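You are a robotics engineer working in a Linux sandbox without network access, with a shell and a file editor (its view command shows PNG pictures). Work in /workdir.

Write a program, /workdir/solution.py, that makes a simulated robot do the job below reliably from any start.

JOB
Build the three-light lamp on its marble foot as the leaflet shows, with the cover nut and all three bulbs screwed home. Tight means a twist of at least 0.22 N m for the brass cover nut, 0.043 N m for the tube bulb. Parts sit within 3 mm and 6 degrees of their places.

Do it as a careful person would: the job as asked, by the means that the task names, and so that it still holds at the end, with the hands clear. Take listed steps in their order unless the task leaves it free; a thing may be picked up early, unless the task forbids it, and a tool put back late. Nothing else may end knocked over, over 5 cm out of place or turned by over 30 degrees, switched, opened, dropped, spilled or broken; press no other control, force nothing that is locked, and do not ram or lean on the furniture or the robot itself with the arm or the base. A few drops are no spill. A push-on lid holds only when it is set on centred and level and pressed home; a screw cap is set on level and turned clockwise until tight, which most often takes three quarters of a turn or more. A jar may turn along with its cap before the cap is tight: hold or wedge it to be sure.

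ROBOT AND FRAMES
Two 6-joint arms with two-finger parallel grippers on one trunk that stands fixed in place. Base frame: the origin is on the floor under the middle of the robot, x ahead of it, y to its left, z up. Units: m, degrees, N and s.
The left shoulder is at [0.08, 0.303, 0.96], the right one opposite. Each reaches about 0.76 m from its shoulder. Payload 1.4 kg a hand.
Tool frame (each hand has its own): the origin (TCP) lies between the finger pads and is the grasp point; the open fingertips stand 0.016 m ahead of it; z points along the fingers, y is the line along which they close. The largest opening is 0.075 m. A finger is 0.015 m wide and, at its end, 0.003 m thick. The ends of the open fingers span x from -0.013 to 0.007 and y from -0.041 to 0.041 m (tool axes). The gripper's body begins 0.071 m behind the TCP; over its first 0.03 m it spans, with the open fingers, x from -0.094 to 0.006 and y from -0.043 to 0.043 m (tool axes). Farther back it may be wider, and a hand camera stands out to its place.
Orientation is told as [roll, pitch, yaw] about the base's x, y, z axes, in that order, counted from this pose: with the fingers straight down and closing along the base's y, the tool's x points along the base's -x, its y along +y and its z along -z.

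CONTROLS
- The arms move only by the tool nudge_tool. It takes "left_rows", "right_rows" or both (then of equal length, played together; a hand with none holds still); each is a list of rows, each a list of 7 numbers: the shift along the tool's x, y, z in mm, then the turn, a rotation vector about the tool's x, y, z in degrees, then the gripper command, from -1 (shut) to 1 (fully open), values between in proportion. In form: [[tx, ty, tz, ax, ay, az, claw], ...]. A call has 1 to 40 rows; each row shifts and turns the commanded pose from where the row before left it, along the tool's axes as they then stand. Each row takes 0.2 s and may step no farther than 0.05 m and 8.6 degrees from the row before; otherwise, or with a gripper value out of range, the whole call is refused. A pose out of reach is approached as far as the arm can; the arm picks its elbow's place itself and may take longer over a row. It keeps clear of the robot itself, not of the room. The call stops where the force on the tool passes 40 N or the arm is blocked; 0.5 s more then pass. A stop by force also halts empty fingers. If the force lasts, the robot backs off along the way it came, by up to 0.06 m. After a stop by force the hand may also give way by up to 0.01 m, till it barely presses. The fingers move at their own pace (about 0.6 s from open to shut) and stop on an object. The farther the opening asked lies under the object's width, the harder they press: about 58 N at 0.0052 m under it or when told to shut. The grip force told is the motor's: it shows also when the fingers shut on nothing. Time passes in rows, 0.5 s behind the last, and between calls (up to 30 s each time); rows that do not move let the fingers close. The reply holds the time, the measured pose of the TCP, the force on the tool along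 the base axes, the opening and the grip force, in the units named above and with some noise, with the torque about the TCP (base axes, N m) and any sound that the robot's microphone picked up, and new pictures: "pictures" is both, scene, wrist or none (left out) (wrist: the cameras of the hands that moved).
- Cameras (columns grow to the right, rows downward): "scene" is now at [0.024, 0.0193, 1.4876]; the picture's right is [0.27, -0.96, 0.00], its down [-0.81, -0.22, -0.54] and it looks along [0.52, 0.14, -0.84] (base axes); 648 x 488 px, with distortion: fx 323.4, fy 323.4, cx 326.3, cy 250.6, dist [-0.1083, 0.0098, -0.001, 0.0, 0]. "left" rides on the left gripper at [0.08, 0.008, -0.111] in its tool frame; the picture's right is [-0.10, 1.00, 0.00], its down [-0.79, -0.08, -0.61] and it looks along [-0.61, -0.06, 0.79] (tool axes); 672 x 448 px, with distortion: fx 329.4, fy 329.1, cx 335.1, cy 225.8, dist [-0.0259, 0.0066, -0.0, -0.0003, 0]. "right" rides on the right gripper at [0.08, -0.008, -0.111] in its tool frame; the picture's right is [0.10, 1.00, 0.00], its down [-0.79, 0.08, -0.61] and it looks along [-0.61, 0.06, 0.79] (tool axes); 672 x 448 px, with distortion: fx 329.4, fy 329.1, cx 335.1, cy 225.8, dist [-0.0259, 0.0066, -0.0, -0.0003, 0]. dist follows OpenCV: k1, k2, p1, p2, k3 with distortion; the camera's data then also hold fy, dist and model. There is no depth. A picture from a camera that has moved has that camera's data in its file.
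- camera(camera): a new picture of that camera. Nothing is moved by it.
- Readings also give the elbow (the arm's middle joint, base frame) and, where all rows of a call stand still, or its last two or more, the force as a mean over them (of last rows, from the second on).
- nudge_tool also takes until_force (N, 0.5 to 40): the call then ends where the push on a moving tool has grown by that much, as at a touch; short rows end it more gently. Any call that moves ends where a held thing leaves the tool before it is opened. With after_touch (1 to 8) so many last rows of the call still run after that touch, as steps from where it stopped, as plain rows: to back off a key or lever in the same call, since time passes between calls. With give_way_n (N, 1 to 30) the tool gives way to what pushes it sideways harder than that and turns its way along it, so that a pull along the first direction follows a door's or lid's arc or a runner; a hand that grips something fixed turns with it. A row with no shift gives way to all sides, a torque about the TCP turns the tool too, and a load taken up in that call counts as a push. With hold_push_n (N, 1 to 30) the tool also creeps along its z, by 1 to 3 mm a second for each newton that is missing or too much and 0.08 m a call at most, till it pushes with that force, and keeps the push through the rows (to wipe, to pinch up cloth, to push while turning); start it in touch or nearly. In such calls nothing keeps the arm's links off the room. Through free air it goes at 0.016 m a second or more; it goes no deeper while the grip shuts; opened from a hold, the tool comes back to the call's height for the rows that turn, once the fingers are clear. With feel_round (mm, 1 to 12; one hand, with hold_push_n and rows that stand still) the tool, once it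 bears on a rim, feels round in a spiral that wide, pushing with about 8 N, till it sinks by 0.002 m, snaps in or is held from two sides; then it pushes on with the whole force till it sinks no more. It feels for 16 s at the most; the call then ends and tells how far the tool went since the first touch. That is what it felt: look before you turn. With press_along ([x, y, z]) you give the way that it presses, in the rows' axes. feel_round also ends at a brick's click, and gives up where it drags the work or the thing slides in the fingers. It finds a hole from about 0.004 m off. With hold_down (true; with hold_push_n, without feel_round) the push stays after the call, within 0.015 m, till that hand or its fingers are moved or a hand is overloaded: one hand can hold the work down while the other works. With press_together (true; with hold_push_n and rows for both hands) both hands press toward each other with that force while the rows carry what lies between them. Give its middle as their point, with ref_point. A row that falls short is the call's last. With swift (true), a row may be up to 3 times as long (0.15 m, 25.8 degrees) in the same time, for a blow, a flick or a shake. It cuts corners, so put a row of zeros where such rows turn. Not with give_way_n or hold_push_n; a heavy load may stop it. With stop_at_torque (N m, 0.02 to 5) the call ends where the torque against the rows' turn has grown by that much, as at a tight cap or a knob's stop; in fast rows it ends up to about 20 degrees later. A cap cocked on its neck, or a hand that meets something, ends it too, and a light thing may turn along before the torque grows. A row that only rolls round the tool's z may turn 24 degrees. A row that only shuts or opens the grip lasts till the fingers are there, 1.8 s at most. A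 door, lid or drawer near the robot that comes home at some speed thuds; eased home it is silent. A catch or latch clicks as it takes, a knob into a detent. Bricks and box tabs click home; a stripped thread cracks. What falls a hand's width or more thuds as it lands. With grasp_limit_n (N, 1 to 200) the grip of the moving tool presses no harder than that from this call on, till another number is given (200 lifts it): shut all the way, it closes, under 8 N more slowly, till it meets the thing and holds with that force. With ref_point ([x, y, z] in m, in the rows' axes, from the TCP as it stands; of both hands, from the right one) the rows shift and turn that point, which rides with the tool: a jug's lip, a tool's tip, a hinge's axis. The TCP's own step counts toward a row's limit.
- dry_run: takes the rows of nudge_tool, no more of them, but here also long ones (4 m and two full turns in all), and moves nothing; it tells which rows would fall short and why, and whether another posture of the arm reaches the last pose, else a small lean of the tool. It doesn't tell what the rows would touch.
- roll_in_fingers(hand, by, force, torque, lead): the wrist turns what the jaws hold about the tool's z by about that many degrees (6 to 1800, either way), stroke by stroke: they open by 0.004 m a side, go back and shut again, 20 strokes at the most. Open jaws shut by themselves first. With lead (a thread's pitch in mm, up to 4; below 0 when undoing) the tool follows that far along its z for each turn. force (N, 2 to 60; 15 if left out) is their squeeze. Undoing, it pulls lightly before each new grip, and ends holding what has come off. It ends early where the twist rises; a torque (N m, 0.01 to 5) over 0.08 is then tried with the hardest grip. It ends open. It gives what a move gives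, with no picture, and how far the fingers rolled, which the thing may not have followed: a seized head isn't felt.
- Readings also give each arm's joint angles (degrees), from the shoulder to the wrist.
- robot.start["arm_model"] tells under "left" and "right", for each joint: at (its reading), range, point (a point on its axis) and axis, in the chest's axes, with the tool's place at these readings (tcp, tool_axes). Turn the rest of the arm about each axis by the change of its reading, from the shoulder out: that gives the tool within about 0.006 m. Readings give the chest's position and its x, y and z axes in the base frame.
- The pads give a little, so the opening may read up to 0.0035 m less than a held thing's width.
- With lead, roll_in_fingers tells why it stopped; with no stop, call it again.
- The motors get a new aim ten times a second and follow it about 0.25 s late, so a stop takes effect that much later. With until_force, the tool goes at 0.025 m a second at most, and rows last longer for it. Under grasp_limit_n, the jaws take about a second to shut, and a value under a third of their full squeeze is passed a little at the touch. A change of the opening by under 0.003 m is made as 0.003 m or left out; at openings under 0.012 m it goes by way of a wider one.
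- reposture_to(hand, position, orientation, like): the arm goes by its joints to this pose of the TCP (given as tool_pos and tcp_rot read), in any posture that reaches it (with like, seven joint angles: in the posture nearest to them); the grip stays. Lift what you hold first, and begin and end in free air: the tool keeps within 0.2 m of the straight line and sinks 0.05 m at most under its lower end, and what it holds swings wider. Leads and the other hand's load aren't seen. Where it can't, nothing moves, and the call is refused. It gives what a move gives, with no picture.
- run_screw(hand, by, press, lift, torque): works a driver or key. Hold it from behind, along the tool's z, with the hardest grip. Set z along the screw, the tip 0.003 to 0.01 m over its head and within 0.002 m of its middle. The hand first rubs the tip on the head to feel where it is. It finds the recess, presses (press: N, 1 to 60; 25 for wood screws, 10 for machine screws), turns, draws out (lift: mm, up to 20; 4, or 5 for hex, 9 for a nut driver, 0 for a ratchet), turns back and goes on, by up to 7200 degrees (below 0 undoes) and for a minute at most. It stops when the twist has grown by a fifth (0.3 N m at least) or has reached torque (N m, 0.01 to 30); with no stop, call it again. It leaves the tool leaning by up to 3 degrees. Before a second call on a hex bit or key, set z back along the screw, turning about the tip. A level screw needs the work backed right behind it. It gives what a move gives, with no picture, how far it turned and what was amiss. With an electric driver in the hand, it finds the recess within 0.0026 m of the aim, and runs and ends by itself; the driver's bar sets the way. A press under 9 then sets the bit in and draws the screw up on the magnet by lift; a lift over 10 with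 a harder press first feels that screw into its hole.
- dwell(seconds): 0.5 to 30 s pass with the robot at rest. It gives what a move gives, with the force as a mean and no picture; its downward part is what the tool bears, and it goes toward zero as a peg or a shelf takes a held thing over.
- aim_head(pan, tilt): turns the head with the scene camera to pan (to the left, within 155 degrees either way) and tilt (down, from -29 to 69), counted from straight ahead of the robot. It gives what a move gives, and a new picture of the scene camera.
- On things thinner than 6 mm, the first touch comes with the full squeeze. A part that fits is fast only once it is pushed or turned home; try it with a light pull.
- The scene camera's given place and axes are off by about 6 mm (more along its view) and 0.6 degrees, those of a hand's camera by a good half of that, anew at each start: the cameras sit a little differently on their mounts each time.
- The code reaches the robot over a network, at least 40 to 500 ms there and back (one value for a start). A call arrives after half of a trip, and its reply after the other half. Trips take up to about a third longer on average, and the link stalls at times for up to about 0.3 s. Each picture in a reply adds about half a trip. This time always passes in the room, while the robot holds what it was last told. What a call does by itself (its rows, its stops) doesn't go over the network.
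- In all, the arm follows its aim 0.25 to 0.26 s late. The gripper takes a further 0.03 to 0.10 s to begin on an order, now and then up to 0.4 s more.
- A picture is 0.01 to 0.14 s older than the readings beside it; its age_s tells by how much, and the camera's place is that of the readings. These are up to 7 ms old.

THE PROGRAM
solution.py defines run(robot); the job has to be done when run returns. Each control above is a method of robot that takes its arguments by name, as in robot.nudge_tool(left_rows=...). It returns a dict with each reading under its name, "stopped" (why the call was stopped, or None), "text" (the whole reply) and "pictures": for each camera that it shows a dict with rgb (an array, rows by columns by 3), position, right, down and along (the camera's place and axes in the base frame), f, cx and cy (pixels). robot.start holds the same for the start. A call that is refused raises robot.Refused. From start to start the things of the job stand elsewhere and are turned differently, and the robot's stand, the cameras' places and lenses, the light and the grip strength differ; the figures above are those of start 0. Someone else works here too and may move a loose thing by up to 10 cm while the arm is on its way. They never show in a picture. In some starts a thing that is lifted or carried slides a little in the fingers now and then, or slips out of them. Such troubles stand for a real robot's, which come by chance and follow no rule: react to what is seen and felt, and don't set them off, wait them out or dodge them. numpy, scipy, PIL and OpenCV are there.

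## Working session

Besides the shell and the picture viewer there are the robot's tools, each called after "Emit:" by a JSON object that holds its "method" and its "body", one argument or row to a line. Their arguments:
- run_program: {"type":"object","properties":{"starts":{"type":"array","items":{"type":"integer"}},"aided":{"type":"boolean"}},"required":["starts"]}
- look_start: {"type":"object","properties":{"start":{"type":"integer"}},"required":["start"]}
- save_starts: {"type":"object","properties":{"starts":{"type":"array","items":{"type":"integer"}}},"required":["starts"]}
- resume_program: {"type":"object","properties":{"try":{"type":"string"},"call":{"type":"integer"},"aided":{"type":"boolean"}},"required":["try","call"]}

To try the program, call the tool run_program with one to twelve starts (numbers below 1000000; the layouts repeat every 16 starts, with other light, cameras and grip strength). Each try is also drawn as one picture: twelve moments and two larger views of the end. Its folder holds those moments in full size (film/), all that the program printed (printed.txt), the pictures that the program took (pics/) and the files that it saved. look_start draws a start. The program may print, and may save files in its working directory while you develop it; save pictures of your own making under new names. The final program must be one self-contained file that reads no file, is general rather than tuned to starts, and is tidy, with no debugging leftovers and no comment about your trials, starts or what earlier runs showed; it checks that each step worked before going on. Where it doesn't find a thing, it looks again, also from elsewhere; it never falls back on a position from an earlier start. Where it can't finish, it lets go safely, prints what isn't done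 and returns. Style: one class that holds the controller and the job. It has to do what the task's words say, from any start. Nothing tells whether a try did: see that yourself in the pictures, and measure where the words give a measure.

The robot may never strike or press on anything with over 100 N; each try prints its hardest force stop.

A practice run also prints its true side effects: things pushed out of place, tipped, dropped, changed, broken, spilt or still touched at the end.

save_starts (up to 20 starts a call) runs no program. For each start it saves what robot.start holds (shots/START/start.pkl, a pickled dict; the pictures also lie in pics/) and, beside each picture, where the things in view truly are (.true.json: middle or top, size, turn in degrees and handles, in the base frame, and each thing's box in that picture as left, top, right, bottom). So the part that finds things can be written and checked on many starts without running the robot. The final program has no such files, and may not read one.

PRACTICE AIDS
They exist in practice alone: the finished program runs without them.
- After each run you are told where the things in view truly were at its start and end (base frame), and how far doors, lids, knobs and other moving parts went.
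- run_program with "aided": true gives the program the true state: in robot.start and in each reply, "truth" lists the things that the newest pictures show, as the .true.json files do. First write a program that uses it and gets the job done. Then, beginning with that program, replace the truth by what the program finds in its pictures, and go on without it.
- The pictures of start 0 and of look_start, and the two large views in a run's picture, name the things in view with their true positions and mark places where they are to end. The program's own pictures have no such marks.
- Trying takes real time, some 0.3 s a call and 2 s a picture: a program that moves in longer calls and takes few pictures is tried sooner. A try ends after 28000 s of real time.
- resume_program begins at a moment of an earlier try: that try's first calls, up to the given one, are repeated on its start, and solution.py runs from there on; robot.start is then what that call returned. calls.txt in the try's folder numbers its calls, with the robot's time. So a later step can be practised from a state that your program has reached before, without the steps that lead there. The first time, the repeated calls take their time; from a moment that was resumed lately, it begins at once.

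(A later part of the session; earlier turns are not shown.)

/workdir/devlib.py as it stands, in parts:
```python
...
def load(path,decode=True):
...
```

```bash
cd /workdir && cat src/e_plan.py src/f_skill.py
```

```text
    # ------------------------------------------------------------ planning

    def room(self, hand=None, but=(), more=()):
        """What a hand has to keep clear of: things, clutter and, if the hand is named, the other arm."""
        things = self.shapes(*but, *[part for part in self.parts if part.hand and part.hand == hand]) + list(more)
        points = np.vstack([self.clutter] + [carry(T, shape.skin) for shape, T in things])
        balls = []
        if hand:
            middles, radii = arm_balls(OTHER[hand], self.tool(OTHER[hand])[None], self.width(OTHER[hand]))
            balls = list(zip(middles[0], radii + 2 * MM))
        return Record(tree=cKDTree(points, balanced_tree=False), balls=balls)

    def strain(self, hand, tools):
        """The cost of standing near the ends of the joints."""
        room = inverse(hand, inv(self.level) @ tools, self.errors[hand][:6])[1]
        return np.where(room > 4 * DEG, (np.maximum(18 * DEG - room, 0) / (8 * DEG)) ** 2, np.inf)

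    def reach_cost(self, hand, tools, opening, rise):
        """The cost of holding at tool poses, drawing back from them and rising from them."""
        cost = np.full(len(tools), np.inf)
        k = (finger_height(tools, opening) > MM) & (tools[:, 2, 2] < 0.3)
        stations = [tools[k], tools[k] @ pose((0, 0, -BACK)), shifted(tools[k], rise * UP)]
        cost[k] = (np.max([self.strain(hand, T) for T in stations], 0)
                   + ((np.arccos(np.minimum(-tools[k, 2, 2], 1)) - 20 * DEG) / (25 * DEG)) ** 2 + (np.abs(tools[k, 2, 1]) / 0.25) ** 2)
        return cost

    def room_cost(self, hand, tools, opening, rise, room):
        stations = [tools @ pose((0, 0, -share * BACK)) for share in (0, 0.3, 1)]
        stations += [shifted(tools, share * rise * UP) for share in (0.4, 1)]
        return crowding(np.min([hand_gaps(room, hand, T, opening) for T in stations], 0))

    def hold_costs(self, hand, kind, T, rise, room, building=False):
        """The cost of each of a thing's holds where it rests at T."""
        holds = HOLDS[kind]
        tools = T @ holds.T
        cost = self.reach_cost(hand, tools, holds.opening, rise) + np.where(holds.builds | (not building), 0, np.inf)
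        k = np.flatnonzero(cost < 12)
        cost[cost >= 12] = np.inf
        if len(k):
            own = Record(tree=cKDTree(SHAPES[kind].skin), balls=[])
            balls = carry(holds.T[k], np.concatenate([both_fingers(FINGER_BALLS[:, :3], holds.width[k]), np.broadcast_to(
                BODY_BALLS[:, :3], (len(k), len(BODY_BALLS), 3))], 1))
            radii = np.r_[FINGER_BALLS[:, 3], FINGER_BALLS[:, 3], BODY_BALLS[:, 3]]
            cost[k] += np.where((own.tree.query(balls)[0] - radii).min(1) > -3.5 * MM, 0, np.inf)
            cost[k] += self.room_cost(hand, tools[k], holds.opening[k], rise, room)
        return cost

    def free_spots(self, kind, attitude, count, keep_off):
        """Poses, at random, at which a thing could rest on bare table with room round it."""
        shape = SHAPES[kind]
        covered = np.any([footprint(*thing) for thing in keep_off], 0)
        room = np.minimum(distance_to(~self.free) + 5 * MM, distance_to(covered))
        cells = np.argwhere(room > 0.02)
        spots = MAP[tuple(cells[self.dice.integers(len(cells), size=count)].T)]
        poses = pose(np.c_[spots, 0 * spots[:, 0]], np.outer(self.dice.uniform(0, 2 * np.pi, count), UP))
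        poses = poses @ resting(kind, attitude)
        rim = np.round((carry(poses, thinned(shape.corners, 15 * MM))[..., :2] - MAP[0, 0]) / CELL).astype(int)
        gap = room[tuple(np.moveaxis(np.clip(rim, 0, np.array(room.shape) - 1), -1, 0))].min(1)
        return poses, np.where(gap > 0.015, (np.maximum(0.04 - gap, 0) / 0.015) ** 2, np.inf)

    def draw(self, costs, count):
        odds = np.exp((costs.min() - costs) / 1.5)
        return self.dice.choice(len(costs), count, p=odds / odds.sum())

    def plan_relay(self, part, giver, starts, taker, ends, ghosts=(), count=20000):
        """The best way to set a thing down on the table, so that it can be taken on from there."""
        holds = HOLDS[part.kind]
        stands = part.kind != "bulb" and part.T[2, 2] < 0.98
        attitude = np.eye(4) if stands else shifted(part.T, -part.T[:3, 3])
        poses, cost = self.free_spots(part.kind, attitude, count, self.shapes(part) + list(ghosts))
        i, j = self.draw(starts.costs, count), self.draw(ends, count)
        give, take = poses @ starts.T[i], poses @ holds.T[j]
        cost += starts.costs[i] + ends[j] + 2 * norm(poses[:, :2, 3] - part.T[:2, 3])
        k = np.isfinite(cost)
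        cost[k] += (self.reach_cost(giver, give[k], starts.opening[i[k]], BACK)
                    + self.reach_cost(taker, take[k], holds.opening[j[k]], BACK))
        now, later = self.room(but=[part]), self.room(but=[part], more=ghosts)
        k, total = cheapest(cost, lambda k: self.room_cost(giver, give[k], starts.opening[i[k]], BACK, now)
                            + self.room_cost(taker, take[k], holds.opening[j[k]], BACK, later))
        return Record(way="table", hand=giver, cost=total + 4, **{} if k is None else dict(hold=i[k], T=poses[k]))

    def plan_handover(self, part, giver, starts, ends, count=40000):
        """The best way to pass a thing to the other hand in the air."""
        holds, taker, dice = HOLDS[part.kind], OTHER[giver], self.dice
        i, j = self.draw(starts.costs, count), self.draw(ends, count)
        at = dice.uniform((0.22, -0.25, 0.84), (0.46, 0.25, 1.08), (count, 3))
        take = tool_pose(at, dice.uniform(-130, 30, count) * DEG * SIDE[taker], dice.uniform(0, 100, count) * DEG)
        take = take @ pose(turn=np.outer(dice.normal(0, 25 * DEG, count), UP))
        poses = take @ inv(holds.T)[j]
        give = poses @ starts.T[i]
        cost = starts.costs[i] + ends[j] + 10 * (at[:, 2] - 0.84) + 2 * (1 + take[:, 2, 2]) ** 2
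        cost += np.where((give[:, :3, 2] * take[:, :3, 2]).sum(1) < 0.4, 0, np.inf)
        for hand, tools in ((giver, give), (taker, take)):
            for back in (0, BACK):
                k = np.isfinite(cost)
                cost[k] += self.strain(hand, tools[k] @ pose((0, 0, -back))) / 2
        room = self.room(but=[part])

        def further(k):
            arms = [[arm_balls(hand, tools[k] @ pose((0, 0, -back)), opening) for back in (0, 0.02, BACK)]
                    for hand, tools, opening in ((giver, give, starts.opening[i[k]]), (taker, take, holds.opening[j[k]]))]
            apart = np.min([(norm(a[:, :, None] - b[:, None]) - ra[:, None] - rb).min((1, 2))
                            for (a, ra), (b, rb) in [(arms[0][0], arm) for arm in arms[1]]
                            + [(arm, arms[1][0]) for arm in arms[0][1:]]], 0)
            clear = np.min([np.minimum(gaps(room, a, r), (a[..., 2] - r).min(1) - TABLE) for a, r in arms[0] + arms[1]], 0)
            return crowding(apart - 2 * MM) + crowding(clear - 0.012)

        k, total = cheapest(cost, further)
        return Record(way="air", hand=giver, cost=total + 4,
                      **{} if k is None else dict(hold=i[k], T=poses[k], next_hold=j[k]))

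    def start_holds(self, part):
        """For each hand that could take a thing, or has it: the holds to start from."""
        holds, starts = HOLDS[part.kind], {}
        if part.hand:
            return {part.hand: Record(T=part.hold[None], costs=np.zeros(1), opening=holds.opening[[part.hold_index]],
                                      index=np.array([part.hold_index]))}
        room = self.room(but=[part])
        for hand in HANDS:
            costs = self.hold_costs(hand, part.kind, part.T, BACK, room)
            if len(k := np.flatnonzero(np.isfinite(costs))):
                starts[hand] = Record(T=holds.T[k], costs=costs[k], opening=holds.opening[k], index=k)
        return starts

    def end_holds(self, part, seat):
        """For each hand that reaches a seat: what each hold costs there."""
        holds, room, ends = HOLDS[part.kind], self.room(but=[part]), {}
        for hand in HANDS:
            costs = self.hold_costs(hand, part.kind, seat, SEATS[part.kind][1] * MM + 0.03, room, building=True)
            best = np.full(holds.family.max() + 1, np.inf)
            np.minimum.at(best, holds.family, costs)
            if np.isfinite(best).any():
                ends[hand] = best[holds.family]
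        return ends

    def plan_relays(self, part, starts, ends, ghosts=()):
        if part.kind == "bulb":
            ends = {hand: np.where(HOLDS["bulb"].passes, 5.0, np.inf) for hand in HANDS}
        return [self.plan_relay(part, giver, starts[giver], taker, ends[taker], ghosts) for giver in starts for taker in ends]

    def best_leg(self, legs, starts):
        leg = min(legs, key=lambda leg: leg.cost, default=Record(cost=np.inf))
        if np.isfinite(leg.cost):
            leg.hold = starts[leg.hand].index[leg.hold]
        return leg

    def plan_move(self, part, ends, detours):
        """The first leg of the best way to bring a thing to its seat."""
        starts, legs = self.start_holds(part), []
        for hand in HANDS:
            if hand in starts and hand in ends:
                costs = starts[hand].costs + ends[hand][starts[hand].index]
                legs.append(Record(way="direct", hand=hand, cost=costs.min(), hold=costs.argmin()))
            if detours and hand in starts and OTHER[hand] in ends and part.T[2, 2] < 0.9:
                legs.append(self.plan_handover(part, hand, starts[hand], ends[OTHER[hand]]))
        if detours and min([leg.cost for leg in legs] + [np.inf]) > 6 + 3 * (part.kind == "bulb"):
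            legs += self.plan_relays(part, starts, ends, lamp_at(self.site))
        return self.best_leg(legs, starts)

    def plan_route(self, hand, start, end):
        """Stations between which the hand can swing, with what it holds, clear of everything."""
        room, opening = self.room(hand), self.width(hand)
        load = [carry(inv(part.hold), thinned(SHAPES[part.kind].skin, 0.012)) for part in self.parts if part.hand == hand]

        def gap(tools):
            found = [hand_gaps(room, hand, tools, opening), finger_height(tools, opening)]
            for points in load:
                points = carry(tools, points)
                found += [gaps(room, points, 2 * MM), points[..., 2].min(1) - TABLE]
            return np.min(found, 0)

        ends = inverse(hand, np.array([start, end]))[0]
        end_gaps = gap(np.array([start, end]))
        for margin, count, spread in ((0.028, 40, 0.1), (0.016, 80, 0.14), (0.006, 120, 0.14)):
            stations = forward(hand, ends[0] + self.dice.uniform(-0.3, 1.3, (count, 1)).clip(0, 1) * (ends[1] - ends[0]))[0]
            stations = shifted(stations, self.dice.normal(0, spread / 2, (count, 3)) * (1, 1, 0)
                               + np.outer(self.dice.uniform(0, 1.5 * spread, count), UP))
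            stations = stations @ pose(turn=np.outer(self.dice.uniform(0, 3 * spread, count), (0, -1, 0)))
            stations = stations[np.isfinite(self.strain(hand, stations))]
            stations = np.array([start, end, *stations[gap(stations) > margin]] if len(stations) else [start, end])
            q = inverse(hand, stations)[0]
            lengths = norm((q[:, None] - q) * (0.4, 0.35, 0.3, 0.2, 0.15, 0.08)) + 0.03
            checked = set()
            for _ in range(150):
                before = sparse.csgraph.dijkstra(lengths, indices=1, return_predecessors=True)[1]
                path = [0]
                while path[-1] > 1 or len(path) == 1:
                    path.append(before[path[-1]])
                if path[-1] < 0:
                    break
                for a, b in set(zip(path, path[1:])) - checked:
                    tools = forward(hand, np.linspace(q[a], q[b], int(lengths[a, b] / 0.012) + 2))[0]
                    need = end_gaps[:, None] - 2 * MM + 0.25 * norm(tools[:, :3, 3] - stations[:2, None, :3, 3])
                    if (gap(tools) < np.minimum(need.min(0), margin)).any():
                        lengths[a, b] = lengths[b, a] = 0
                        break
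                    checked.add((a, b))
                else:
                    return list(stations[path[1:]])
        raise Setback(f"no free way for the {hand} hand")

    def plan_site(self):
        """The pose of the foot, turned as the hub is to be, at which both hands reach the lamp best."""
        foot, holds = self.loose("foot")[0], HOLDS["bulb"]
        tools, reaches = holds.T[holds.builds], np.arange(0.15, 0.72, 0.02)
        spots = np.vstack([foot.T[:2, 3], np.mgrid[0.32:0.47:0.01, -0.08:0.19:0.01].reshape(2, -1).T])
        spot, yaw = (a.ravel() for a in np.mgrid[:len(spots), 0:120:10])
        sites = pose(np.c_[spots[spot], np.full(len(spot), TABLE)], np.outer(yaw * DEG, UP))
        axes = np.stack([seat_on(sites, "arm", stack)[:, :2, 3] for stack in range(3)] + [spots[spot]], 1)
        cost = 2.0 * (spot > 0)
        for hand in HANDS:
            way = np.array([0.8, -0.6 * SIDE[hand], 0])
            ease = [self.reach_cost(hand, shifted(tools, shoulder(hand) + reach * way - 0.075 * UP), 0.04 + 0 * tools[:, 0, 0],
                                    0.08).min() for reach in reaches]
            cost += 2 * np.interp(norm(axes - shoulder(hand)[:2]), reaches, np.minimum(ease, 4)).sum(1)
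        cells = tuple(np.moveaxis(np.round((axes - MAP[0, 0]) / CELL).astype(int), -1, 0))
        edge = distance_to(~self.free | footprint(SHAPES["block"], self.loose("block")[0].T) if self.loose("block") else ~self.free)
        cost += np.where((edge[cells][:, STEM] > 0.07) | (spot == 0), 0, np.inf)
        cost += ((np.maximum(0.07 - cKDTree(self.clutter[self.clutter[:, 2] > TABLE + 0.06, :2]).query(axes)[0], 0) / 0.02) ** 2).sum(1)
        for part in self.parts:
            if part.kind in SEATS:
                gap = distance_to(footprint(SHAPES[part.kind], part.T))[cells]
                late = part.kind not in ("column", "hub")
                cost += 1.5 * ((gap[:, STEM] < 0.08) & (spot > 0) | late & (gap.min(1) < 0.04))
        self.say("site", sites[cost.argmin()][:2, 3], yaw[cost.argmin()], cost.min(), cost[spot == 0].min())  #D
        return sites[cost.argmin()]

    def in_the_way(self, part):
        """Whether a loose part stands where the foot is to go, or couldn't be taken once the lamp has grown."""
        foot = self.loose("foot")[0]
        gap = norm(carry(part.T, SHAPES[part.kind].spots)[:, :2] - self.site[:2, 3]).min()
        if gap > 0.22:
            return False
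        if gap < 0.078 and norm(foot.T[:3, 3] - self.site[:3, 3]) > 0.012:
            return True
        kinds = [*SEATS, None]
        lamp = lamp_at(self.site, kinds[kinds.index(part.kind) + (COUNTS[part.kind] > 1)])
        earlier = [other for other in self.parts if other.kind in kinds[:kinds.index(part.kind)]]
        room = self.room(but=[part, foot, *earlier], more=lamp)
        return min(self.hold_costs(hand, part.kind, part.T, BACK, room, part.kind != "bulb").min() for hand in HANDS) > 4

    def plan_view(self, hand, point, rise, distance, bearings, subjects=(), busy=(), count=4000):
        """A pose from which a hand's camera sees a point, from about that far and that steeply, and across the bearings."""
        dice = self.dice
        bearing, rises = dice.uniform(-np.pi, np.pi, count), rise + dice.uniform(-12, 35, count) * DEG
        distances = distance + dice.uniform(0, 0.13, count)
        eyes = point + distances[:, None] * np.c_[-np.cos(rises) * np.cos(bearing), -np.cos(rises) * np.sin(bearing), np.sin(rises)]
        aside, below = dice.uniform(-25, 25, count) * DEG, dice.uniform(16, 32, count) * DEG
        tools = tool_pose(eyes, bearing + aside, np.pi / 2 - rises - below) @ pose(-CAMERA)
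        cost = (self.strain(hand, tools) + ((distances - distance) / 0.07) ** 2 + ((rises - rise) / (20 * DEG)) ** 2
                + sum(6 * np.cos(bearing - other) ** 2 for other in bearings) + (aside / (30 * DEG)) ** 2)
        room = self.room(hand)
        for T in busy:
            middles, radii = arm_balls(OTHER[hand], T[None], 0.075)
            room.balls += list(zip(middles[0], radii))
        things = self.shapes(*subjects) + hand_shapes(self.tool(OTHER[hand]), self.width(OTHER[hand]))
        probes = point + np.array([(x, y, z) for x, y in ((16, 0), (-16, 0), (0, 16), (0, -16)) for z in (-20, -5, 15)]) * MM
        best, rest = np.split(np.argsort(cost), [1200])
        cost[rest] = np.inf
        cost[best] += crowding(hand_gaps(room, hand, tools[best], 0.075) - 0.012)
        k, total = cheapest(cost, lambda k: np.array([16 * hidden(eyes[n], probes, things).mean() for n in k]), 240)
        self.say("view", hand, total, None if k is None else (bearing[k] / DEG, rises[k] / DEG, distances[k] * 100))  #D
        return Record(cost=total, **{} if k is None else dict(T=tools[k], bearing=bearing[k]))

    def plan_strokes(self, part):
        """The hand, the first tool pose and the angle of the best stroke that turns a part clockwise."""
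        holds, room, strokes = HOLDS[part.kind], self.room(but=[part]), []
        middle = shifted(self.seat(part.kind, part.stack), THREADS[part.kind].start / 2 * MM * UP)
        for hand in HANDS:
            costs = self.hold_costs(hand, part.kind, middle, 0.02, room, building=True) + (holds.tilt / (25 * DEG)) ** 2
            worst = costs = costs.reshape(-1, 36)
            for steps in range(1, 17):
                worst = np.maximum(worst, np.roll(costs, steps, 1))
                if steps >= 4:
                    strokes.append((worst.min() + 70 / steps, hand, worst.argmin(), steps))
        cost, hand, index, steps = min(strokes)
        self.say("strokes", hand, cost, holds.tilt[index] / DEG, steps)  #D
        if not np.isfinite(cost):
            raise Setback(f"no room to turn the {part.kind}")
        return hand, middle @ holds.T[index], steps * 10 * DEG

    # ------------------------------------------------------------ keeping track of things

    def stacked(self, stack):
        return sorted([part for part in self.parts if part.stack == stack], key=lambda part: part.T[2, 3])

    def base(self, stack):
        return next(part for part in self.parts if part.stack == stack and part.kind in ("foot", "arm"))

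    def seat(self, kind, stack):
        return seat_on(self.base(STEM if kind == "arm" else stack).T, kind, stack)

    def fit_stack(self, views, stack, shift=2 * MM, but=None):
        members, T = [part for part in self.stacked(stack) if part is not but], self.base(stack).T
        keyed = any(part.kind in SYMMETRY for part in members)
        free = freedom(T[:3, 3], np.diag([shift, shift, 1.2 * MM]), np.diag([0.6, 0.6, 3 * keyed]) * DEG)
        shape = joined([(SHAPES[part.kind], inv(T) @ part.T) for part in members])
        found = search(views, shape, T, free, self.shapes(*members))
        found.move = found.T @ inv(T)
        self.show(views, shape, found, self.shapes(*members), f"stack{stack}")  #D
        return found

    def move_stack(self, stack, move):
        for part in self.stacked(stack):
            part.T = move @ part.T

    def fit_held(self, views, part, slack=1.0):
        tool = self.tool(part.hand)
        axes = slack * tool[:3, :3].T
        turns = list(axes * np.array([[1.2], [3], [1.2]]) * DEG) + [3 * DEG * part.T[:3, 2]] * (part.kind in SYMMETRY)
        free = freedom(tool[:3, 3], axes * np.array([[2], [0.8], [2]]) * MM, turns)
        found = search(views, SHAPES[part.kind], part.T, free, self.shapes(part))
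        self.show(views, SHAPES[part.kind], found, self.shapes(part), f"held {part.kind}")  #D
        return found

    def fit_near(self, view, parts, move, point):
        """Makes a move of some parts exact round a point."""
        shape = joined([(SHAPES[part.kind], move @ part.T) for part in parts], point, 0.034)
        found = fit([view], shape, np.eye(4), freedom(point, 0.5 * MM * np.eye(3), 0.5 * DEG * np.eye(3)), self.shapes(*parts), reach=1.6)
        shape.corners = shape.spots  #D
        self.show([view], shape, found, self.shapes(*parts), "near")  #D
        return found.T @ move

    def note_hold(self, part, T):
        self.say("hold moved", part.kind, (inv(self.tool(part.hand)) @ T)[:3, 3] / MM - inv(part.hold)[:3, 3] / MM,  #D
                 turn_between(part.T, T) @ self.tool(part.hand)[:3, :3] / DEG)  #D
        part.T, part.hold = T, inv(T) @ self.tool(part.hand)

    def sight(self, part, stack, mouth, views):
        """Finds how a held part stands to the stack under it. Each camera counts most across its line of sight."""
        weight, pull, count = np.diag([10 * MM] * 3 + [10 * DEG] * 3) ** 2, np.zeros(6), 0
        weight = np.linalg.inv(weight)
        for view in views:
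            below, held = self.fit_stack([view], stack), self.fit_held([view], part)
            if min(below.share, held.share) > 0.35:
                if not count:
                    self.move_stack(stack, below.move)
                at = carry(held.T, mouth)
                stand = self.fit_near(view, self.stacked(stack), below.move if count else np.eye(4), at - 0.01 * UP)
                T = inv(stand) @ self.fit_near(view, [part], held.T @ inv(part.T), at + 0.005 * UP) @ part.T
                point, ray = carry(part.T, mouth), unit(carry(part.T, mouth) - view.T[:3, 3])
                free = np.vstack([below.free, held.free])
                free = np.vstack([np.c_[free[:, :3] + np.cross(free[:, 3:], point), free[:, 3:]], np.r_[1.2 * MM * ray, 0, 0, 0],
                                  np.diag([0.15 * MM] * 3 + [0.3 * DEG] * 3)])
                own = np.linalg.inv(free.T @ free)
                miss = np.r_[carry(T, mouth) - point, turn_between(part.T, T)]
                self.say("sight", view.hand, miss[:3] / MM, miss[3:] / DEG, np.sqrt((free ** 2).sum(0)[:3]) / MM)  #D
                weight, pull, count = weight + own, pull + own @ miss, count + 1
        miss = np.linalg.solve(weight, pull)
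        self.note_hold(part, shifted(turned(part.T, miss[3:], carry(part.T, mouth)), miss[:3]))
        return count

    def held(self, hand):
        return next((part for part in self.parts if part.hand == hand), None)

    def lose(self, part, why):
        """Strikes a thing off the list, to be looked for."""
        self.parts = [other for other in self.parts if other is not part]
        self.traces.append(part.T[:3, 3])
        raise Setback(f"the {part.kind} {why}")

    def check_grip(self, hand):
        if (part := self.held(hand)) and self.width(hand) < min(0.6 * part.width, part.width - 5 * MM):
            self.lose(part, "slipped out of the fingers")

    def check_hold(self, part, view):
        """Finds how a thing now sits in the fingers."""
        self.check_grip(part.hand)
        found = self.fit_held([view], part)
        if found.share < 0.55:
            found = max(found, self.fit_held([view], part, 3), key=lambda found: found.share)
        if found.share > 0.35:
            self.note_hold(part, found.T)

    def check_resting(self, part, view):
        """Finds how a thing now rests where it was last seen."""
        others = self.shapes(part)
        found = locate([view], part.kind, part.T, 3 * MM, others)
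        self.show([view], SHAPES[part.kind], found, others, f"rest {part.kind}")  #D
        self.say("rests", part.kind, (found.T - part.T)[:3, 3] / MM)  #D
        if found.share < 0.42:
            self.lose(part, "isn't where it was")
        part.T = found.T

    def seek(self):
        """Looks for what is missing: where it was last, then all over the table."""
        near = [np.r_[trace[:2], TABLE] for trace in self.traces]
        spots = [np.array([x, y, TABLE]) for y in np.arange(-0.4, 0.8, 0.16) for x in (0.28, 0.46)]
        views, self.traces = [], []
        for points, looks in ((near, 3), (spots, 1)):
            for point in points:
                bearings = []
                for _ in range(looks):
                    plans = {hand: self.plan_view(hand, point, 45 * DEG, 0.27, bearings) for hand in HANDS if not self.held(hand)}
                    hand = min(plans, key=lambda hand: plans[hand].cost + 4 * (point[1] * SIDE[hand] < 0))
                    if np.isfinite(plans[hand].cost):
                        self.opening[hand] = 0.075
                        self.travel(hand, plans[hand].T, pictures="wrist")
                        views.append(self.view(hand))
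                        bearings.append(plans[hand].bearing)
            if views:
                region = self.region & np.any([norm(MAP - point[:2]) < 0.2 for point in points], 0)
                self.add_missing(views, region, all_rests)
            if not self.missing().keys() - {"block"}:
                break
```

```bash
cd /workdir && cat src/g_hand.py src/h_job.py
```

```text
    # ------------------------------------------------------------ taking and putting

    def close_on(self, part, hand, index, check):
        """Brings an open hand to a hold and shuts it. `check` finds the thing anew in a picture."""
        holds = HOLDS[part.kind]
        self.opening[hand] = holds.opening[index]
        self.travel(hand, part.T @ holds.T[index] @ pose((0, 0, -BACK)), pictures="wrist")
        check(part, self.view(hand))
        self.settle(hand, part.T @ holds.T[index] @ pose((0, 0, -0.025)), 1.5 * MM)
        check(part, self.look(hand))
        tool = part.T @ holds.T[index]
        self.glide(hand, tool, step=0.008)
        if norm(self.tool(hand)[:3, 3] - tool[:3, 3]) > 6 * MM:
            raise Setback(f"the fingers met something beside the {part.kind}")
        width = self.grip(hand, 0, SQUEEZE[part.kind])
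        self.say("gripped", part.kind, hand, holds.tilt[index] / DEG, (inv(tool) @ self.tool(hand))[:3, 3] / MM,  #D
                 (width - holds.width[index]) / MM, self.reply[f"{hand}_grasp_force"])  #D
        return -6 * MM < width - holds.width[index] < 3 * MM

    def attach(self, part, hand, index):
        hold = inv(part.T) @ self.tool(hand)
        part.hold = hold @ pose((0, (inv(hold) @ HOLDS[part.kind].T[index])[1, 3], 0))
        part.hand, part.hold_index, part.width = hand, index, self.width(hand)

    def take(self, part, hand, index):
        """Picks a thing up from where it rests."""
        self.park(OTHER[hand])
        if not self.close_on(part, hand, index, self.check_resting):
            self.lose(part, "wasn't between the fingers")
        self.attach(part, hand, index)
        self.glide(hand, shifted(self.goal(hand), (BACK + DROOP.get(part.kind, 0)) * UP), step=0.015, pictures="wrist")
        self.rebase(hand)
        self.check_hold(part, self.view(hand))

    def draw_back(self, hand, opening, **options):
        self.grip(hand, opening)
        self.glide(hand, self.goal(hand) @ pose((0, 0, -BACK)), step=0.02, **options)

    def let_go(self, part, **options):
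        hand, part.hand = part.hand, None
        self.draw_back(hand, HOLDS[part.kind].opening[part.hold_index], **options)

    def set_down(self, part, T):
        hand = part.hand
        self.travel(hand, shifted(T, 0.04 * UP) @ part.hold, pictures="wrist")
        self.check_hold(part, self.view(hand))
        self.settle(hand, shifted(T, 0.014 * UP) @ part.hold, 2 * MM)
        self.glide(hand, shifted(T, -(4 * MM + DROOP.get(part.kind, 0)) * UP) @ part.hold, step=0.004)
        self.say("set down", (part.T - T)[:3, 3] / MM, turn_between(T, part.T) / DEG, self.reply[f"{hand}_force"])  #D
        part.T = shifted(T, (part.T - T)[:3, 3] * (1, 1, 0))
        self.let_go(part, pictures="wrist")
        self.check_resting(part, self.view(hand))

    def hand_over(self, part, leg):
        giver, taker = part.hand, OTHER[part.hand]

        def check(part, view):
            self.check_grip(giver)
            self.check_hold(part, view)

        self.travel(giver, leg.T @ part.hold, pictures="wrist")
        self.check_hold(part, self.view(giver))
        if not self.close_on(part, taker, leg.next_hold, check):
            raise Setback(f"the {taker} hand missed the {part.kind}")
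        opening = HOLDS[part.kind].opening[part.hold_index]
        self.attach(part, taker, leg.next_hold)
        self.draw_back(giver, opening)
        self.check_hold(part, self.look(taker))
        self.park(giver)

    def best_turn(self, part, seat, rise):
        """The seat's pose, turned as far as the part's shape allows, at which the hand has it easiest."""
        turns = seat @ SPINS[::{"arm": 36, "hub": 12}.get(part.kind, 1)]
        tools, opening = turns @ part.hold, np.full(len(turns), HOLDS[part.kind].opening[part.hold_index])
        room = self.room(but=[part])
        k, cost = cheapest(self.reach_cost(part.hand, tools, opening, rise),
                           lambda k: self.room_cost(part.hand, tools[k], opening[k], rise, room))
        if k is None:
            raise Setback(f"the {part.kind} can't be brought to its seat as it is held")
        return turns[k]

    def mount(self, part, stack):
        """Lowers a held part onto its seat, with both cameras looking on."""
        hand, helper, kind = part.hand, OTHER[part.hand], part.kind
        under, entry = STEM if kind == "arm" else stack, SEATS[kind][1] * MM
        stop = THREADS[kind].start * MM if kind in THREADS else 0
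        mouth = np.array([-EYE * (kind == "arm"), 0, 0])
        turn = inv(self.seat(kind, stack)) @ self.best_turn(part, self.seat(kind, stack), entry + 0.03)

        def over(height, x=0.0, y=0.0):
            return self.seat(kind, stack) @ pose((x, y, height)) @ turn @ part.hold

        def miss():
            return (inv(self.seat(kind, stack)) @ part.T @ np.r_[mouth, 1])[:3] - mouth

        self.travel(hand, over(entry + 0.025))
        point = carry(self.seat(kind, stack), mouth + entry * UP)
        sight_line = point - carry(self.tool(hand), CAMERA)
        watch = self.plan_view(helper, point, 22 * DEG, 0.19, [np.arctan2(sight_line[1], sight_line[0])],
                               [part, *self.stacked(under)], [over(0), over(0) @ pose((0, 0, -BACK))])
        if np.isfinite(watch.cost):
            self.opening[helper] = 0.075
            self.travel(helper, watch.T)
        self.settle(hand, over(entry + 0.01), 2 * MM)
        for attempt in range(4):
            for _ in range(3):
                self.check_grip(hand)
                self.sight(part, under, mouth, [self.look(hand), self.look(helper)])
                before = miss()
                self.say("miss", miss() / MM)  #D
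                self.settle(hand, over(entry + 4 * MM), 0.7 * MM)
                if norm(before[:2]) < 4 * MM:
                    break
            self.glide(hand, shifted(self.goal(hand), -13 * MM * self.seat(kind, stack)[:3, 2]), step=0.003)
            self.say("entered", (miss() - entry * UP) / MM, self.reply[f"{hand}_force"])  #D
            if miss()[2] > entry - 4 * MM:
                turns = np.arange(24) * 55 * DEG
                spiral = np.linspace(1.5, 4.5, 24)[:, None] * MM * np.c_[np.cos(turns), np.sin(turns)]
                self.play({hand: [over(entry + MM)] + [over(entry - 3.5 * MM, *at) for at in spiral]
                           + [over(entry - depth * MM) for depth in (4, 7, 10)]})
                self.say("spiral", (miss() - entry * UP) / MM, self.reply[f"{hand}_force"])  #D
            if miss()[2] < entry - 4 * MM:
                self.glide(hand, over(stop - 5 * MM), step=0.007)
                self.say("lowered", miss() / MM, self.reply[f"{hand}_force"])  #D
                if miss()[2] < stop + 4 * MM:
                    break
            self.look(hand), self.look(helper)  #D
            self.glide(hand, over(entry + 0.01), step=0.008)
            self.settle(hand, over(entry + 8 * MM), 2 * MM)
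        else:
            raise Setback(f"the {kind} doesn't go on")
        self.check_grip(hand)
        part.stack, part.tight = stack, kind not in THREADS
        self.let_go(part, pictures="wrist")
        part.T = self.seat(kind, stack) @ pose(stop * UP) @ turn
        self.check_seat(part, [self.view(hand), self.look(helper)])

    def check_seat(self, part, views):
        """How high a part stands over its seat."""
        under = STEM if part.kind == "arm" else part.stack
        for view in views:  #D
            below = self.fit_stack([view], under, but=part)  #D
            f = locate([view], part.kind, below.move @ part.T, 1.5 * MM, self.shapes(part), 2.5 * MM)  #D
            self.show([view], SHAPES[part.kind], f, self.shapes(part), "seated")  #D
            self.say("seated", (inv(below.move @ self.seat(part.kind, part.stack)) @ f.T)[:3, 3] / MM)  #D

    def tighten(self, part):
        """Turns a nut or a bulb clockwise, stroke by stroke, till the twist has risen to what makes it tight."""
        thread, (hand, first, sweep) = THREADS[part.kind], self.plan_strokes(part)
        axis, opening = self.seat(part.kind, part.stack), (GRIPS[part.kind][0][1] + 12) * MM

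        def at(angle, press=0.0):
            return shifted(turned(first, -angle * axis[:3, 2], axis[:3, 3]), -press * MM * axis[:3, 2])

        self.park(OTHER[hand])
        self.opening[hand] = opening
        self.travel(hand, first @ pose((0, 0, -BACK)))
        self.glide(hand, first @ pose((0, 0, -0.025)), step=0.015)
        self.settle(hand, first @ pose((0, 0, -0.025)), 1.5 * MM)
        self.glide(hand, first, step=0.008)
        self.grip(hand, 0, thread.squeeze)
        angles, total = np.linspace(0, sweep, int(sweep / (8 * DEG)) + 2), 0
        while total < 9 * 360 * DEG:
            if abs(self.width(hand) - opening + 12 * MM) > 4 * MM:
                raise Setback(f"the {part.kind} isn't between the fingers")
            free = self.play({hand: [at(angle, thread.press * min(1, k / 3)) for k, angle in enumerate(angles[1:], 1)] + [at(sweep)]},
                             stop_at_torque=thread.twist)
            angle = -turn_between(first, self.tool(hand)) @ axis[:3, 2]
            total += angle
            self.say("stroke", total / DEG, self.width(hand) / MM, (self.tool(hand) - at(angle))[:3, 3] / MM, self.reply[f"{hand}_force"], self.reply[f"{hand}_moment"] @ UP * 100)  #D
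            if not free:
                break
            self.rebase(hand)
            self.play({hand: [opening] + [at(share * angle) for share in 1 - eased(int(angle / (14 * DEG)) + 2)] + [first, 0.0]},
                      swift=True)
        self.draw_back(hand, opening + 8 * MM, pictures="wrist")
        part.T, part.tight = axis, True
        self.check_seat(part, [self.view(hand)])

    # ------------------------------------------------------------ the job

    def mounted(self, kind, stack):
        return next((part for part in self.parts if part.kind == kind and part.stack == stack), None)

    def follow(self, part, leg):
        """Takes a thing, if it isn't held yet, and does a leg of its way that ends off the lamp."""
        if not np.isfinite(leg.cost):
            raise Setback(f"no way to move the {part.kind}")
        self.say("leg", part.kind, leg.way, leg.hand, leg.cost)  #D
        if not part.hand:
            self.take(part, leg.hand, leg.hold)
        if leg.way == "table":
            self.set_down(part, leg.T)
        elif leg.way == "air":
            self.hand_over(part, leg)

    def clear(self, part):
        """Moves a part out of the lamp's way."""
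        starts = self.start_holds(part)
        ends = {hand: np.where(HOLDS[part.kind].builds, 0, np.inf) for hand in HANDS}
        part.cleared = True
        self.follow(part, self.best_leg(self.plan_relays(part, starts, ends, lamp_at(self.site)), starts))

    def place_foot(self, foot):
        if norm(foot.T[:2, 3] - self.site[:2, 3]) > 0.02:
            starts, room, legs = self.start_holds(foot), self.room(but=[foot]), []
            for hand, start in starts.items():
                ends = self.hold_costs(hand, "foot", self.site, BACK, room, building=True).reshape(-1, 36)
                tilts, spins = np.divmod(start.index, 36)
                turns = np.arange(-17, 19)
                costs = start.costs[:, None] + ends[tilts[:, None], (spins[:, None] + turns) % 36] + (turns / 9) ** 2
                k, turn = np.unravel_index(costs.argmin(), costs.shape)
                legs.append(Record(way="table", hand=hand, hold=k, cost=costs.min(), T=self.site @ SPINS[turns[turn]]))
            self.follow(foot, self.best_leg(legs, starts))
        self.site = shifted(self.site, foot.T[:3, 3] - self.site[:3, 3])
        foot.T, foot.stack = self.site, STEM

    def bring(self, kind, stack):
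        """Does the next leg of the way of a part to its seat."""
        parts = [part for part in self.loose(kind) if part.hand] or self.loose(kind)
        ends = self.end_holds(parts[0], self.seat(kind, stack))
        for detours in (False, True):
            leg, part = min([(self.plan_move(part, ends, detours), part) for part in parts], key=lambda pair: pair[0].cost)
            if leg.cost < 6:
                break
        self.follow(part, leg)
        if leg.way == "direct":
            self.mark(f"mount {kind} {stack}")  #D
            self.mount(part, stack)

    def next_step(self):
        """What is to be done next, as words, a method and what it takes; None when the lamp is built."""
        if self.traces:
            return "look for lost parts", self.seek
        foot = self.loose("foot")[0]
        if foot.stack is None:
            for part in self.parts:
                if part.kind in SEATS and not foot.hand and (part.hand or not part.cleared and self.in_the_way(part)):
                    return f"clear the {part.kind} away", self.clear, part
            return "place the foot", self.place_foot, foot
        for kind in SEATS:
            for stack in sorted(stacks_of(kind), key=lambda stack: -seat_on(self.site, "arm", stack)[0, 3]):
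                part = self.mounted(kind, stack)
                if not part:
                    return f"mount {kind} {stack}", self.bring, kind, stack
                if not part.tight:
                    return f"tighten {kind} {stack}", self.tighten, part

    def recover(self):
        """Brings empty hands away from whatever they were at."""
        for hand in HANDS:
            if not self.held(hand) and self.opening[hand] < 0.07:
                self.draw_back(hand, max(self.opening[hand], self.width(hand) + 0.02))
                self.grip(hand, 0.075)

    def build(self):
        setbacks = 0
        while setbacks < 6 and (step := self.next_step()):
            self.mark(step[0])  #D
            try:
                step[1](*step[2:])
            except Setback as setback:
                self.say("SETBACK", setback)  #D
                setbacks += 1
                self.recover()
```

```bash
cd /workdir && ls; ls runs/020_start1 | head -40; tail -40 runs/020_start1/dev.txt; grep -n "325\|324\|323" runs/020_start1/calls.txt | cut -c1-400; cat tmp/m1.py; cat devlib.py
```

```text
__pycache__
devlib.py
devrun.py
dims.py
dv.py
errfit.py
fits.py
kin.py
kin0.py
mont.py
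pics
rect.py
runs
sfm.py
shots
solution.py
src
start0
t_ba.py
tmp
zoom.py
calls.txt
ck_314.pkl
ck_322.pkl
ck_325.pkl
ck_331.pkl
ck_343.pkl
dev.txt
film
film.png
fits
log.pkl
pics
printed.txt
solution.py
326 rests sleeve [1.1 0.8 0.9]
327 settle left [-0.1 -0.3 -1. ] [ 0.4 -0.  -0. ]
328   fit rest sleeve l 0.71 826 [-0.2 -0.4 -0.4]
328 rests sleeve [-0.6 -1.1 -0.5]
330 gripped sleeve left 8.0 [ 0.6  0.9 -0.8] -1.6 15.6
331   fit held sleeve l 0.65 863 [-0.4  0.2  0.3  0.1  0.   0.1]
331 hold moved sleeve [-0.6  0.1  0.6] [0.2 0.1 0.2]
331 ===== mount sleeve 1 clock 842.9 real 39 cpu 4
332 view right 0.99 [40.3 14.5 24.4]
334 settle left [-0.1  0.1  2.7] [-0.4  0.  -0.2]
336   fit stack1 l 0.71 889 [-0.2  0.3  0.1 -0.1 -0.1 -1. ]
336   fit held sleeve l 0.66 865 [-0.1  0.4 -0.3  0.2  0.   0.2]
336   fit near l 0.64 120 [-0.1  0.1  0.  -0.   0.   0. ]
336   fit near l 0.83 122 [-0.1 -0.   0.  -0.1 -0.  -0. ]
336 sight left [0.2 0.  0.6] [-0.2  0.1 -0.2] [0.6 0.5 1.1]
336   fit stack1 r 0.74 902 [-0.4 -0.3 -0.5  0.6  0.8  0.9]
336   fit held sleeve r 0.57 237 [-0.4 -1.   0.1  0.4  0.1 -0. ]
336   fit near r 0.76 182 [ 0.1  0.   0.1 -0.2  0.  -0. ]
336   fit near r 0.79 145 [-0.1 -0.3 -0.1  0.1  0.   0. ]
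336 sight right [-0.5 -0.3  0.5] [-0.3  0.  -2.8] [1.1 1.1 0.4]
336 hold moved sleeve [-0.1  0.1 -0.5] [ 0.4 -0.1  1.3]
336 miss [-1.1  0.1 64.1]
337 settle left [0.2 0.3 3.2] [-0.2 -0.  -0.1]
338 settle left [ 0.2  0.1 -1.1] [-0.2  0.1  0. ]
339 entered [ 0.4  0.7 -8.5] [-0.9, -0.5, -0.5]
340 lowered [ 0.1  0.  -0.6] [1.0, 0.5, 4.1]
343   fit stack1 l 0.73 807 [ 0.1  0.1  0.3  0.  -0.1  0.1]
343   fit seated l 0.68 737 [0.  0.1 0.3]
343 seated [ 0.1 -0.2  0.9]
343   fit stack1 r 0.66 712 [-0.4 -0.4 -0.4  0.5  0.6  0.8]
343   fit seated r 0.79 427 [-0.5 -0.7  0.2]
343 seated [-0.6  1.2  0.5]
343 ===== mount sleeve 2 clock 870.5 real 78 cpu 6
343 Traceback (most recent call last):
  File "solution.py", line 14, in run
    try: step[1](*step[2:])
         ~~~~~~~^^^^^^^^^^^
  File "all", line 1807, in bring
IndexError: list index out of range

132:132 323.0 s nudge_tool
133:133 325.6 s nudge_tool
323:323 817.3 s nudge_tool
324:324 823.1 s nudge_tool
325:325 826.1 s nudge_tool
import sys;sys.path.insert(0,'/workdir')
from dv import *
def builder(run,ck):
    b=LampBuilder.__new__(LampBuilder);b.__dict__.update(pickle.load(open(f'/workdir/runs/{run}/ck_{ck}.pkl','rb')));return b
def viewof(b,L,n,h):
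    b.reply=L[n];return b.view(h)
if __name__=='__main__':
    b=builder('013_start1',18);L=merged('runs/013_start1');ims=[]
    for n,h in ((42,'left'),(41,'right')):
        v=viewof(b,L,n,h);F=b.base(STEM).T
        f=search([v],SHAPES['foot'],F,freedom(F[:3,3],np.eye(3)*2*MM))
        print((f.T-F)[:3,3]*1000)
        c=project(v,carry(f.T,np.array([0,0,.022])))[0];s=-12;A=np.c_[np.eye(2)*s,250-s*c]
        im=cv2.warpAffine(v.rgb[:,:,::-1].copy(),A,(500,500),flags=cv2.INTER_CUBIC)
        for z in (18,21,24,27):
            a=np.arange(24)*15*DEG
            for p in project(v,carry(f.T,np.c_[3.6*np.cos(a),3.6*np.sin(a),0*a+z]*MM))[0]@A[:,:2].T+A[:,2]: cv2.circle(im,(int(p[0]),int(p[1])),1,{18:(0,0,255),21:(0,255,0),24:(255,0,0),27:(0,0,0)}[z],-1)
        ims.append(im)
    montage(ims,2)
import numpy as np, cv2, pickle, time
from scipy.spatial.transform import Rotation as Rot
R0=np.diag([-1.,1,-1])
def rpy2R(r): return Rot.from_euler('xyz',r,degrees=True).as_matrix()@R0
def R2rpy(R): return Rot.from_matrix(R@R0).as_euler('xyz',degrees=True)
class Rec:
    """wraps robot, logs all calls"""
    def __init__(s,robot,name='log.pkl'):
        s._r=robot; s.start=robot.start; s.Refused=robot.Refused; s._f=open(name,'wb'); s._n=0; s._put('start',{},robot.start)
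    def _put(s,name,kw,r):
        r2=dict(r)
        if 'pictures' in r2 and r2['pictures']:
            r2['pictures']={c:{k:(v if k!='rgb' else cv2.imencode('.png',v)[1]) for k,v in p.items()} for c,p in r['pictures'].items()}
        pickle.dump(dict(n=s._n,name=name,kw=kw,r=r2,wall=time.time()),s._f); s._f.flush()
    def __getattr__(s,name):
        f=getattr(s._r,name)
        def g(**kw):
            r=f(**kw); s._n+=1; s._put(name,kw,r); return r
        return g
def load(path,decode=True):
    out=[]
    with open(path,'rb') as f:
        while True:
            try: e=pickle.load(f)
            except Exception: break
            if decode and isinstance(e,dict) and 'r' in e:
                for p in (e['r'].get('pictures') or {}).values(): p['rgb']=cv2.imdecode(p['rgb'],1)
            out.append(e)
    return out
class Dev:
    def __init__(s,robot):
        s.robot=Rec(robot); s.last=robot.start; s.claw={'left':1,'right':1}
        s.cmd={h:s.pose(h) for h in ('left','right')}; s.out=open('dev.txt','w')
    def say(s,*a): print(*a,file=s.out,flush=True)
    def pose(s,h): return np.array(s.last[h+'_tool_pos']),rpy2R(s.last[h+'_tcp_rot'])
    def rows(s,h,p,R,frm,step=0.03,astep=7):
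        p0,Ra=frm
        rv=Rot.from_matrix(Ra.T@R).as_rotvec()
        n=int(max(1,np.ceil(np.linalg.norm(p-p0)/step),np.ceil(np.degrees(np.linalg.norm(rv))/astep)))
        rows=[];Rc=Ra
        for i in range(n):
            rows.append([float(v) for v in (*(Rc.T@(p-p0)/n*1000),*np.degrees(rv/n),s.claw[h])])
            Rc=Rc@Rot.from_rotvec(rv/n).as_matrix()
        return rows
    def move(s,h,p,rpy,frm='meas',**kw):
        p=np.array(p,float);R=rpy2R(rpy) if np.size(rpy)==3 else rpy
        rows=s.rows(h,p,R,s.pose(h) if frm=='meas' else s.cmd[h])
        s.last=s.robot.nudge_tool(**{h+'_rows':rows},**kw); s.cmd[h]=(p,R)
        q,Q=s.pose(h)
        s.say(s.robot._n,h,'t',s.last['clock'],'want',np.round(p,4),np.round(R2rpy(R),1),'err mm',np.round((q-p)*1000,1),'rot',np.round(np.degrees(Rot.from_matrix(Q@R.T).as_rotvec()),1),'F',s.last[h+'_force'],s.last['stopped'])
        return s.last
    def raw(s,h,rows,**kw):
        p0,Ra=s.pose(h)
        s.last=s.robot.nudge_tool(**{h+'_rows':rows},**kw)
        q,Q=s.pose(h)
        s.say(s.robot._n,h,'t',s.last['clock'],'raw',np.round(np.sum(rows,0)[:6],2),'moved',np.round(Ra.T@(q-p0)*1000,1),np.round(np.degrees(Rot.from_matrix(Ra.T@Q).as_rotvec()),1),'pos',q,'F',s.last[h+'_force'],'w',s.last[h+'_gripper_width'],s.last[h+'_grasp_force'],s.last['stopped'])
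        return s.last
```

```bash
cd /workdir && head -30 runs/020_start1/dev.txt | cut -c1-700; python - <<'E'
import sys;sys.path.insert(0,'/workdir')
from devlib import load
L=load('runs/020_start1/log.pkl',False)
for e in L:
    if e['n'] in (324,325): print(e['n'],e['r']['text'])
E
ls start0 start0/pics
```

```text
314 ===== mount sleeve 1 clock 795.8 real 0 cpu 0
314 leg sleeve direct left 0.02
316   fit rest sleeve l 0.77 676 [0.2 0.3 0.3]
316 rests sleeve [0.5 0.8 0.4]
317 settle left [-0.6 -1.6 -0.4] [-0.2  0.1  0. ]
318 settle left [0.4 0.5 0.4] [ 0.  -0.   0.2]
319   fit rest sleeve l 0.02 762 [1.5 0.5 1. ]
319 rests sleeve [4.6 1.5 1.5]
319 SETBACK the sleeve isn't where it was
322 ===== look for lost parts clock 815.5 real 15 cpu 2
322 view left 0.02 [47.2 46.1 27.5]
322 view right 2.25 [86.2 40.3 35.7]
323 view left 0.08 [-48.5  46.3  27.6]
323 view right 6.62 [107.3  42.   36.5]
324 view left 5.5 [ 8.1 47.4 27.9]
324 view right 6.68 [50.9 44.2 30.9]
325   !! ["left hand out of reach, approached as far as the arm can: row 8 (row 8: the arm would meet the robot's body; short by 0.006 m and 5.0 degrees)"]
325 SETBACK the left hand was stopped on its way
325 ===== mount sleeve 1 clock 826.1 real 24 cpu 3
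325 leg sleeve direct left 0.52
326   fit rest sleeve l 0.71 744 [0.4 0.3 0.6]
326 rests sleeve [1.1 0.8 0.9]
327 settle left [-0.1 -0.3 -1. ] [ 0.4 -0.  -0. ]
328   fit rest sleeve l 0.71 826 [-0.2 -0.4 -0.4]
328 rests sleeve [-0.6 -1.1 -0.5]
330 gripped sleeve left 8.0 [ 0.6  0.9 -0.8] -1.6 15.6
331   fit held sleeve l 0.65 863 [-0.4  0.2  0.3  0.1  0.   0.1]
331 hold moved sleeve [-0.6  0.1  0.6] [0.2 0.1 0.2]
331 ===== mount sleeve 1 clock 842.9 real 39 cpu 4
332 view right 0.99 [40.3 14.5 24.4]
324 clock: 823.1
left_tool_pos: [0.2553, 0.3543, 0.8488]
left_tcp_rot: [-1.9, -11.5, -49.2]
left_force: [0.7, -0.2, 0.4]
left_moment: [0.0, 0.01, 0.02]
left_gripper_width: 0.0746
left_grasp_force: 0.0
left_joint angles: [-13.8, -6.5, 0.0, 140.8, 42.1, 78.9, -62.8]
left_elbow: [0.0501, 0.298, 1.2221]
right_tool_pos: [0.2453, -0.3464, 0.9795]
right_tcp_rot: [0.4, -8.6, -0.6]
right_force: [0.7, 0.6, 0.8]
right_moment: [0.02, 0.01, -0.02]
right_gripper_width: 0.0745
right_grasp_force: 0.0
right_joint angles: [-13.2, -16.0, 0.0, 117.5, 70.2, 87.7, -12.5]
right_elbow: [0.0082, -0.288, 1.2139]
left joints allow a turn about the tool's z of: [50.0, -200.0]
chest position: [-0.0, -0.0001, 0.96]
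chest axes: [[1.0, 0.0, 0.0], [0.0, 1.0, 0.0], [0.0, 0.0, 1.0]]
head pan, tilt: [12.4, 65.5]
325 clock: 826.1
left_tool_pos: [0.2298, 0.315, 0.8525]
left_tcp_rot: [-0.1, -7.1, -8.3]
left_force: [1.1, -0.2, 0.5]
left_moment: [0.0, 0.02, 0.01]
left_gripper_width: 0.0746
left_grasp_force: 0.1
left_joint angles: [-3.6, -12.5, 0.0, 144.9, 40.6, 88.5, -11.8]
left_elbow: [0.0229, 0.298, 1.2179]
left hand out of reach, approached as far as the arm can: row 8 (row 8: the arm would meet the robot's body; short by 0.006 m and 5.0 degrees)
right_tool_pos: [0.2453, -0.3464, 0.9795]
right_tcp_rot: [0.4, -8.6, -0.6]
right_force: [0.3, -0.4, 1.0]
right_moment: [0.0, -0.01, 0.0]
right_gripper_width: 0.0745
right_grasp_force: 0.1
right_joint angles: [-13.2, -16.0, 0.0, 117.5, 70.2, 87.7, -12.5]
right_elbow: [0.0082, -0.288, 1.2139]
left joints allow a turn about the tool's z of: [110.0, 0.0]
chest position: [-0.0, -0.0001, 0.96]
chest axes: [[1.0, 0.0, 0.0], [0.0, 1.0, 0.0], [0.0, 0.0, 1.0]]
head pan, tilt: [12.4, 65.5]
start0:
pics

start0/pics:
000_left.json
000_left.png
000_right.json
000_right.png
000_scene.json
000_scene.png
```

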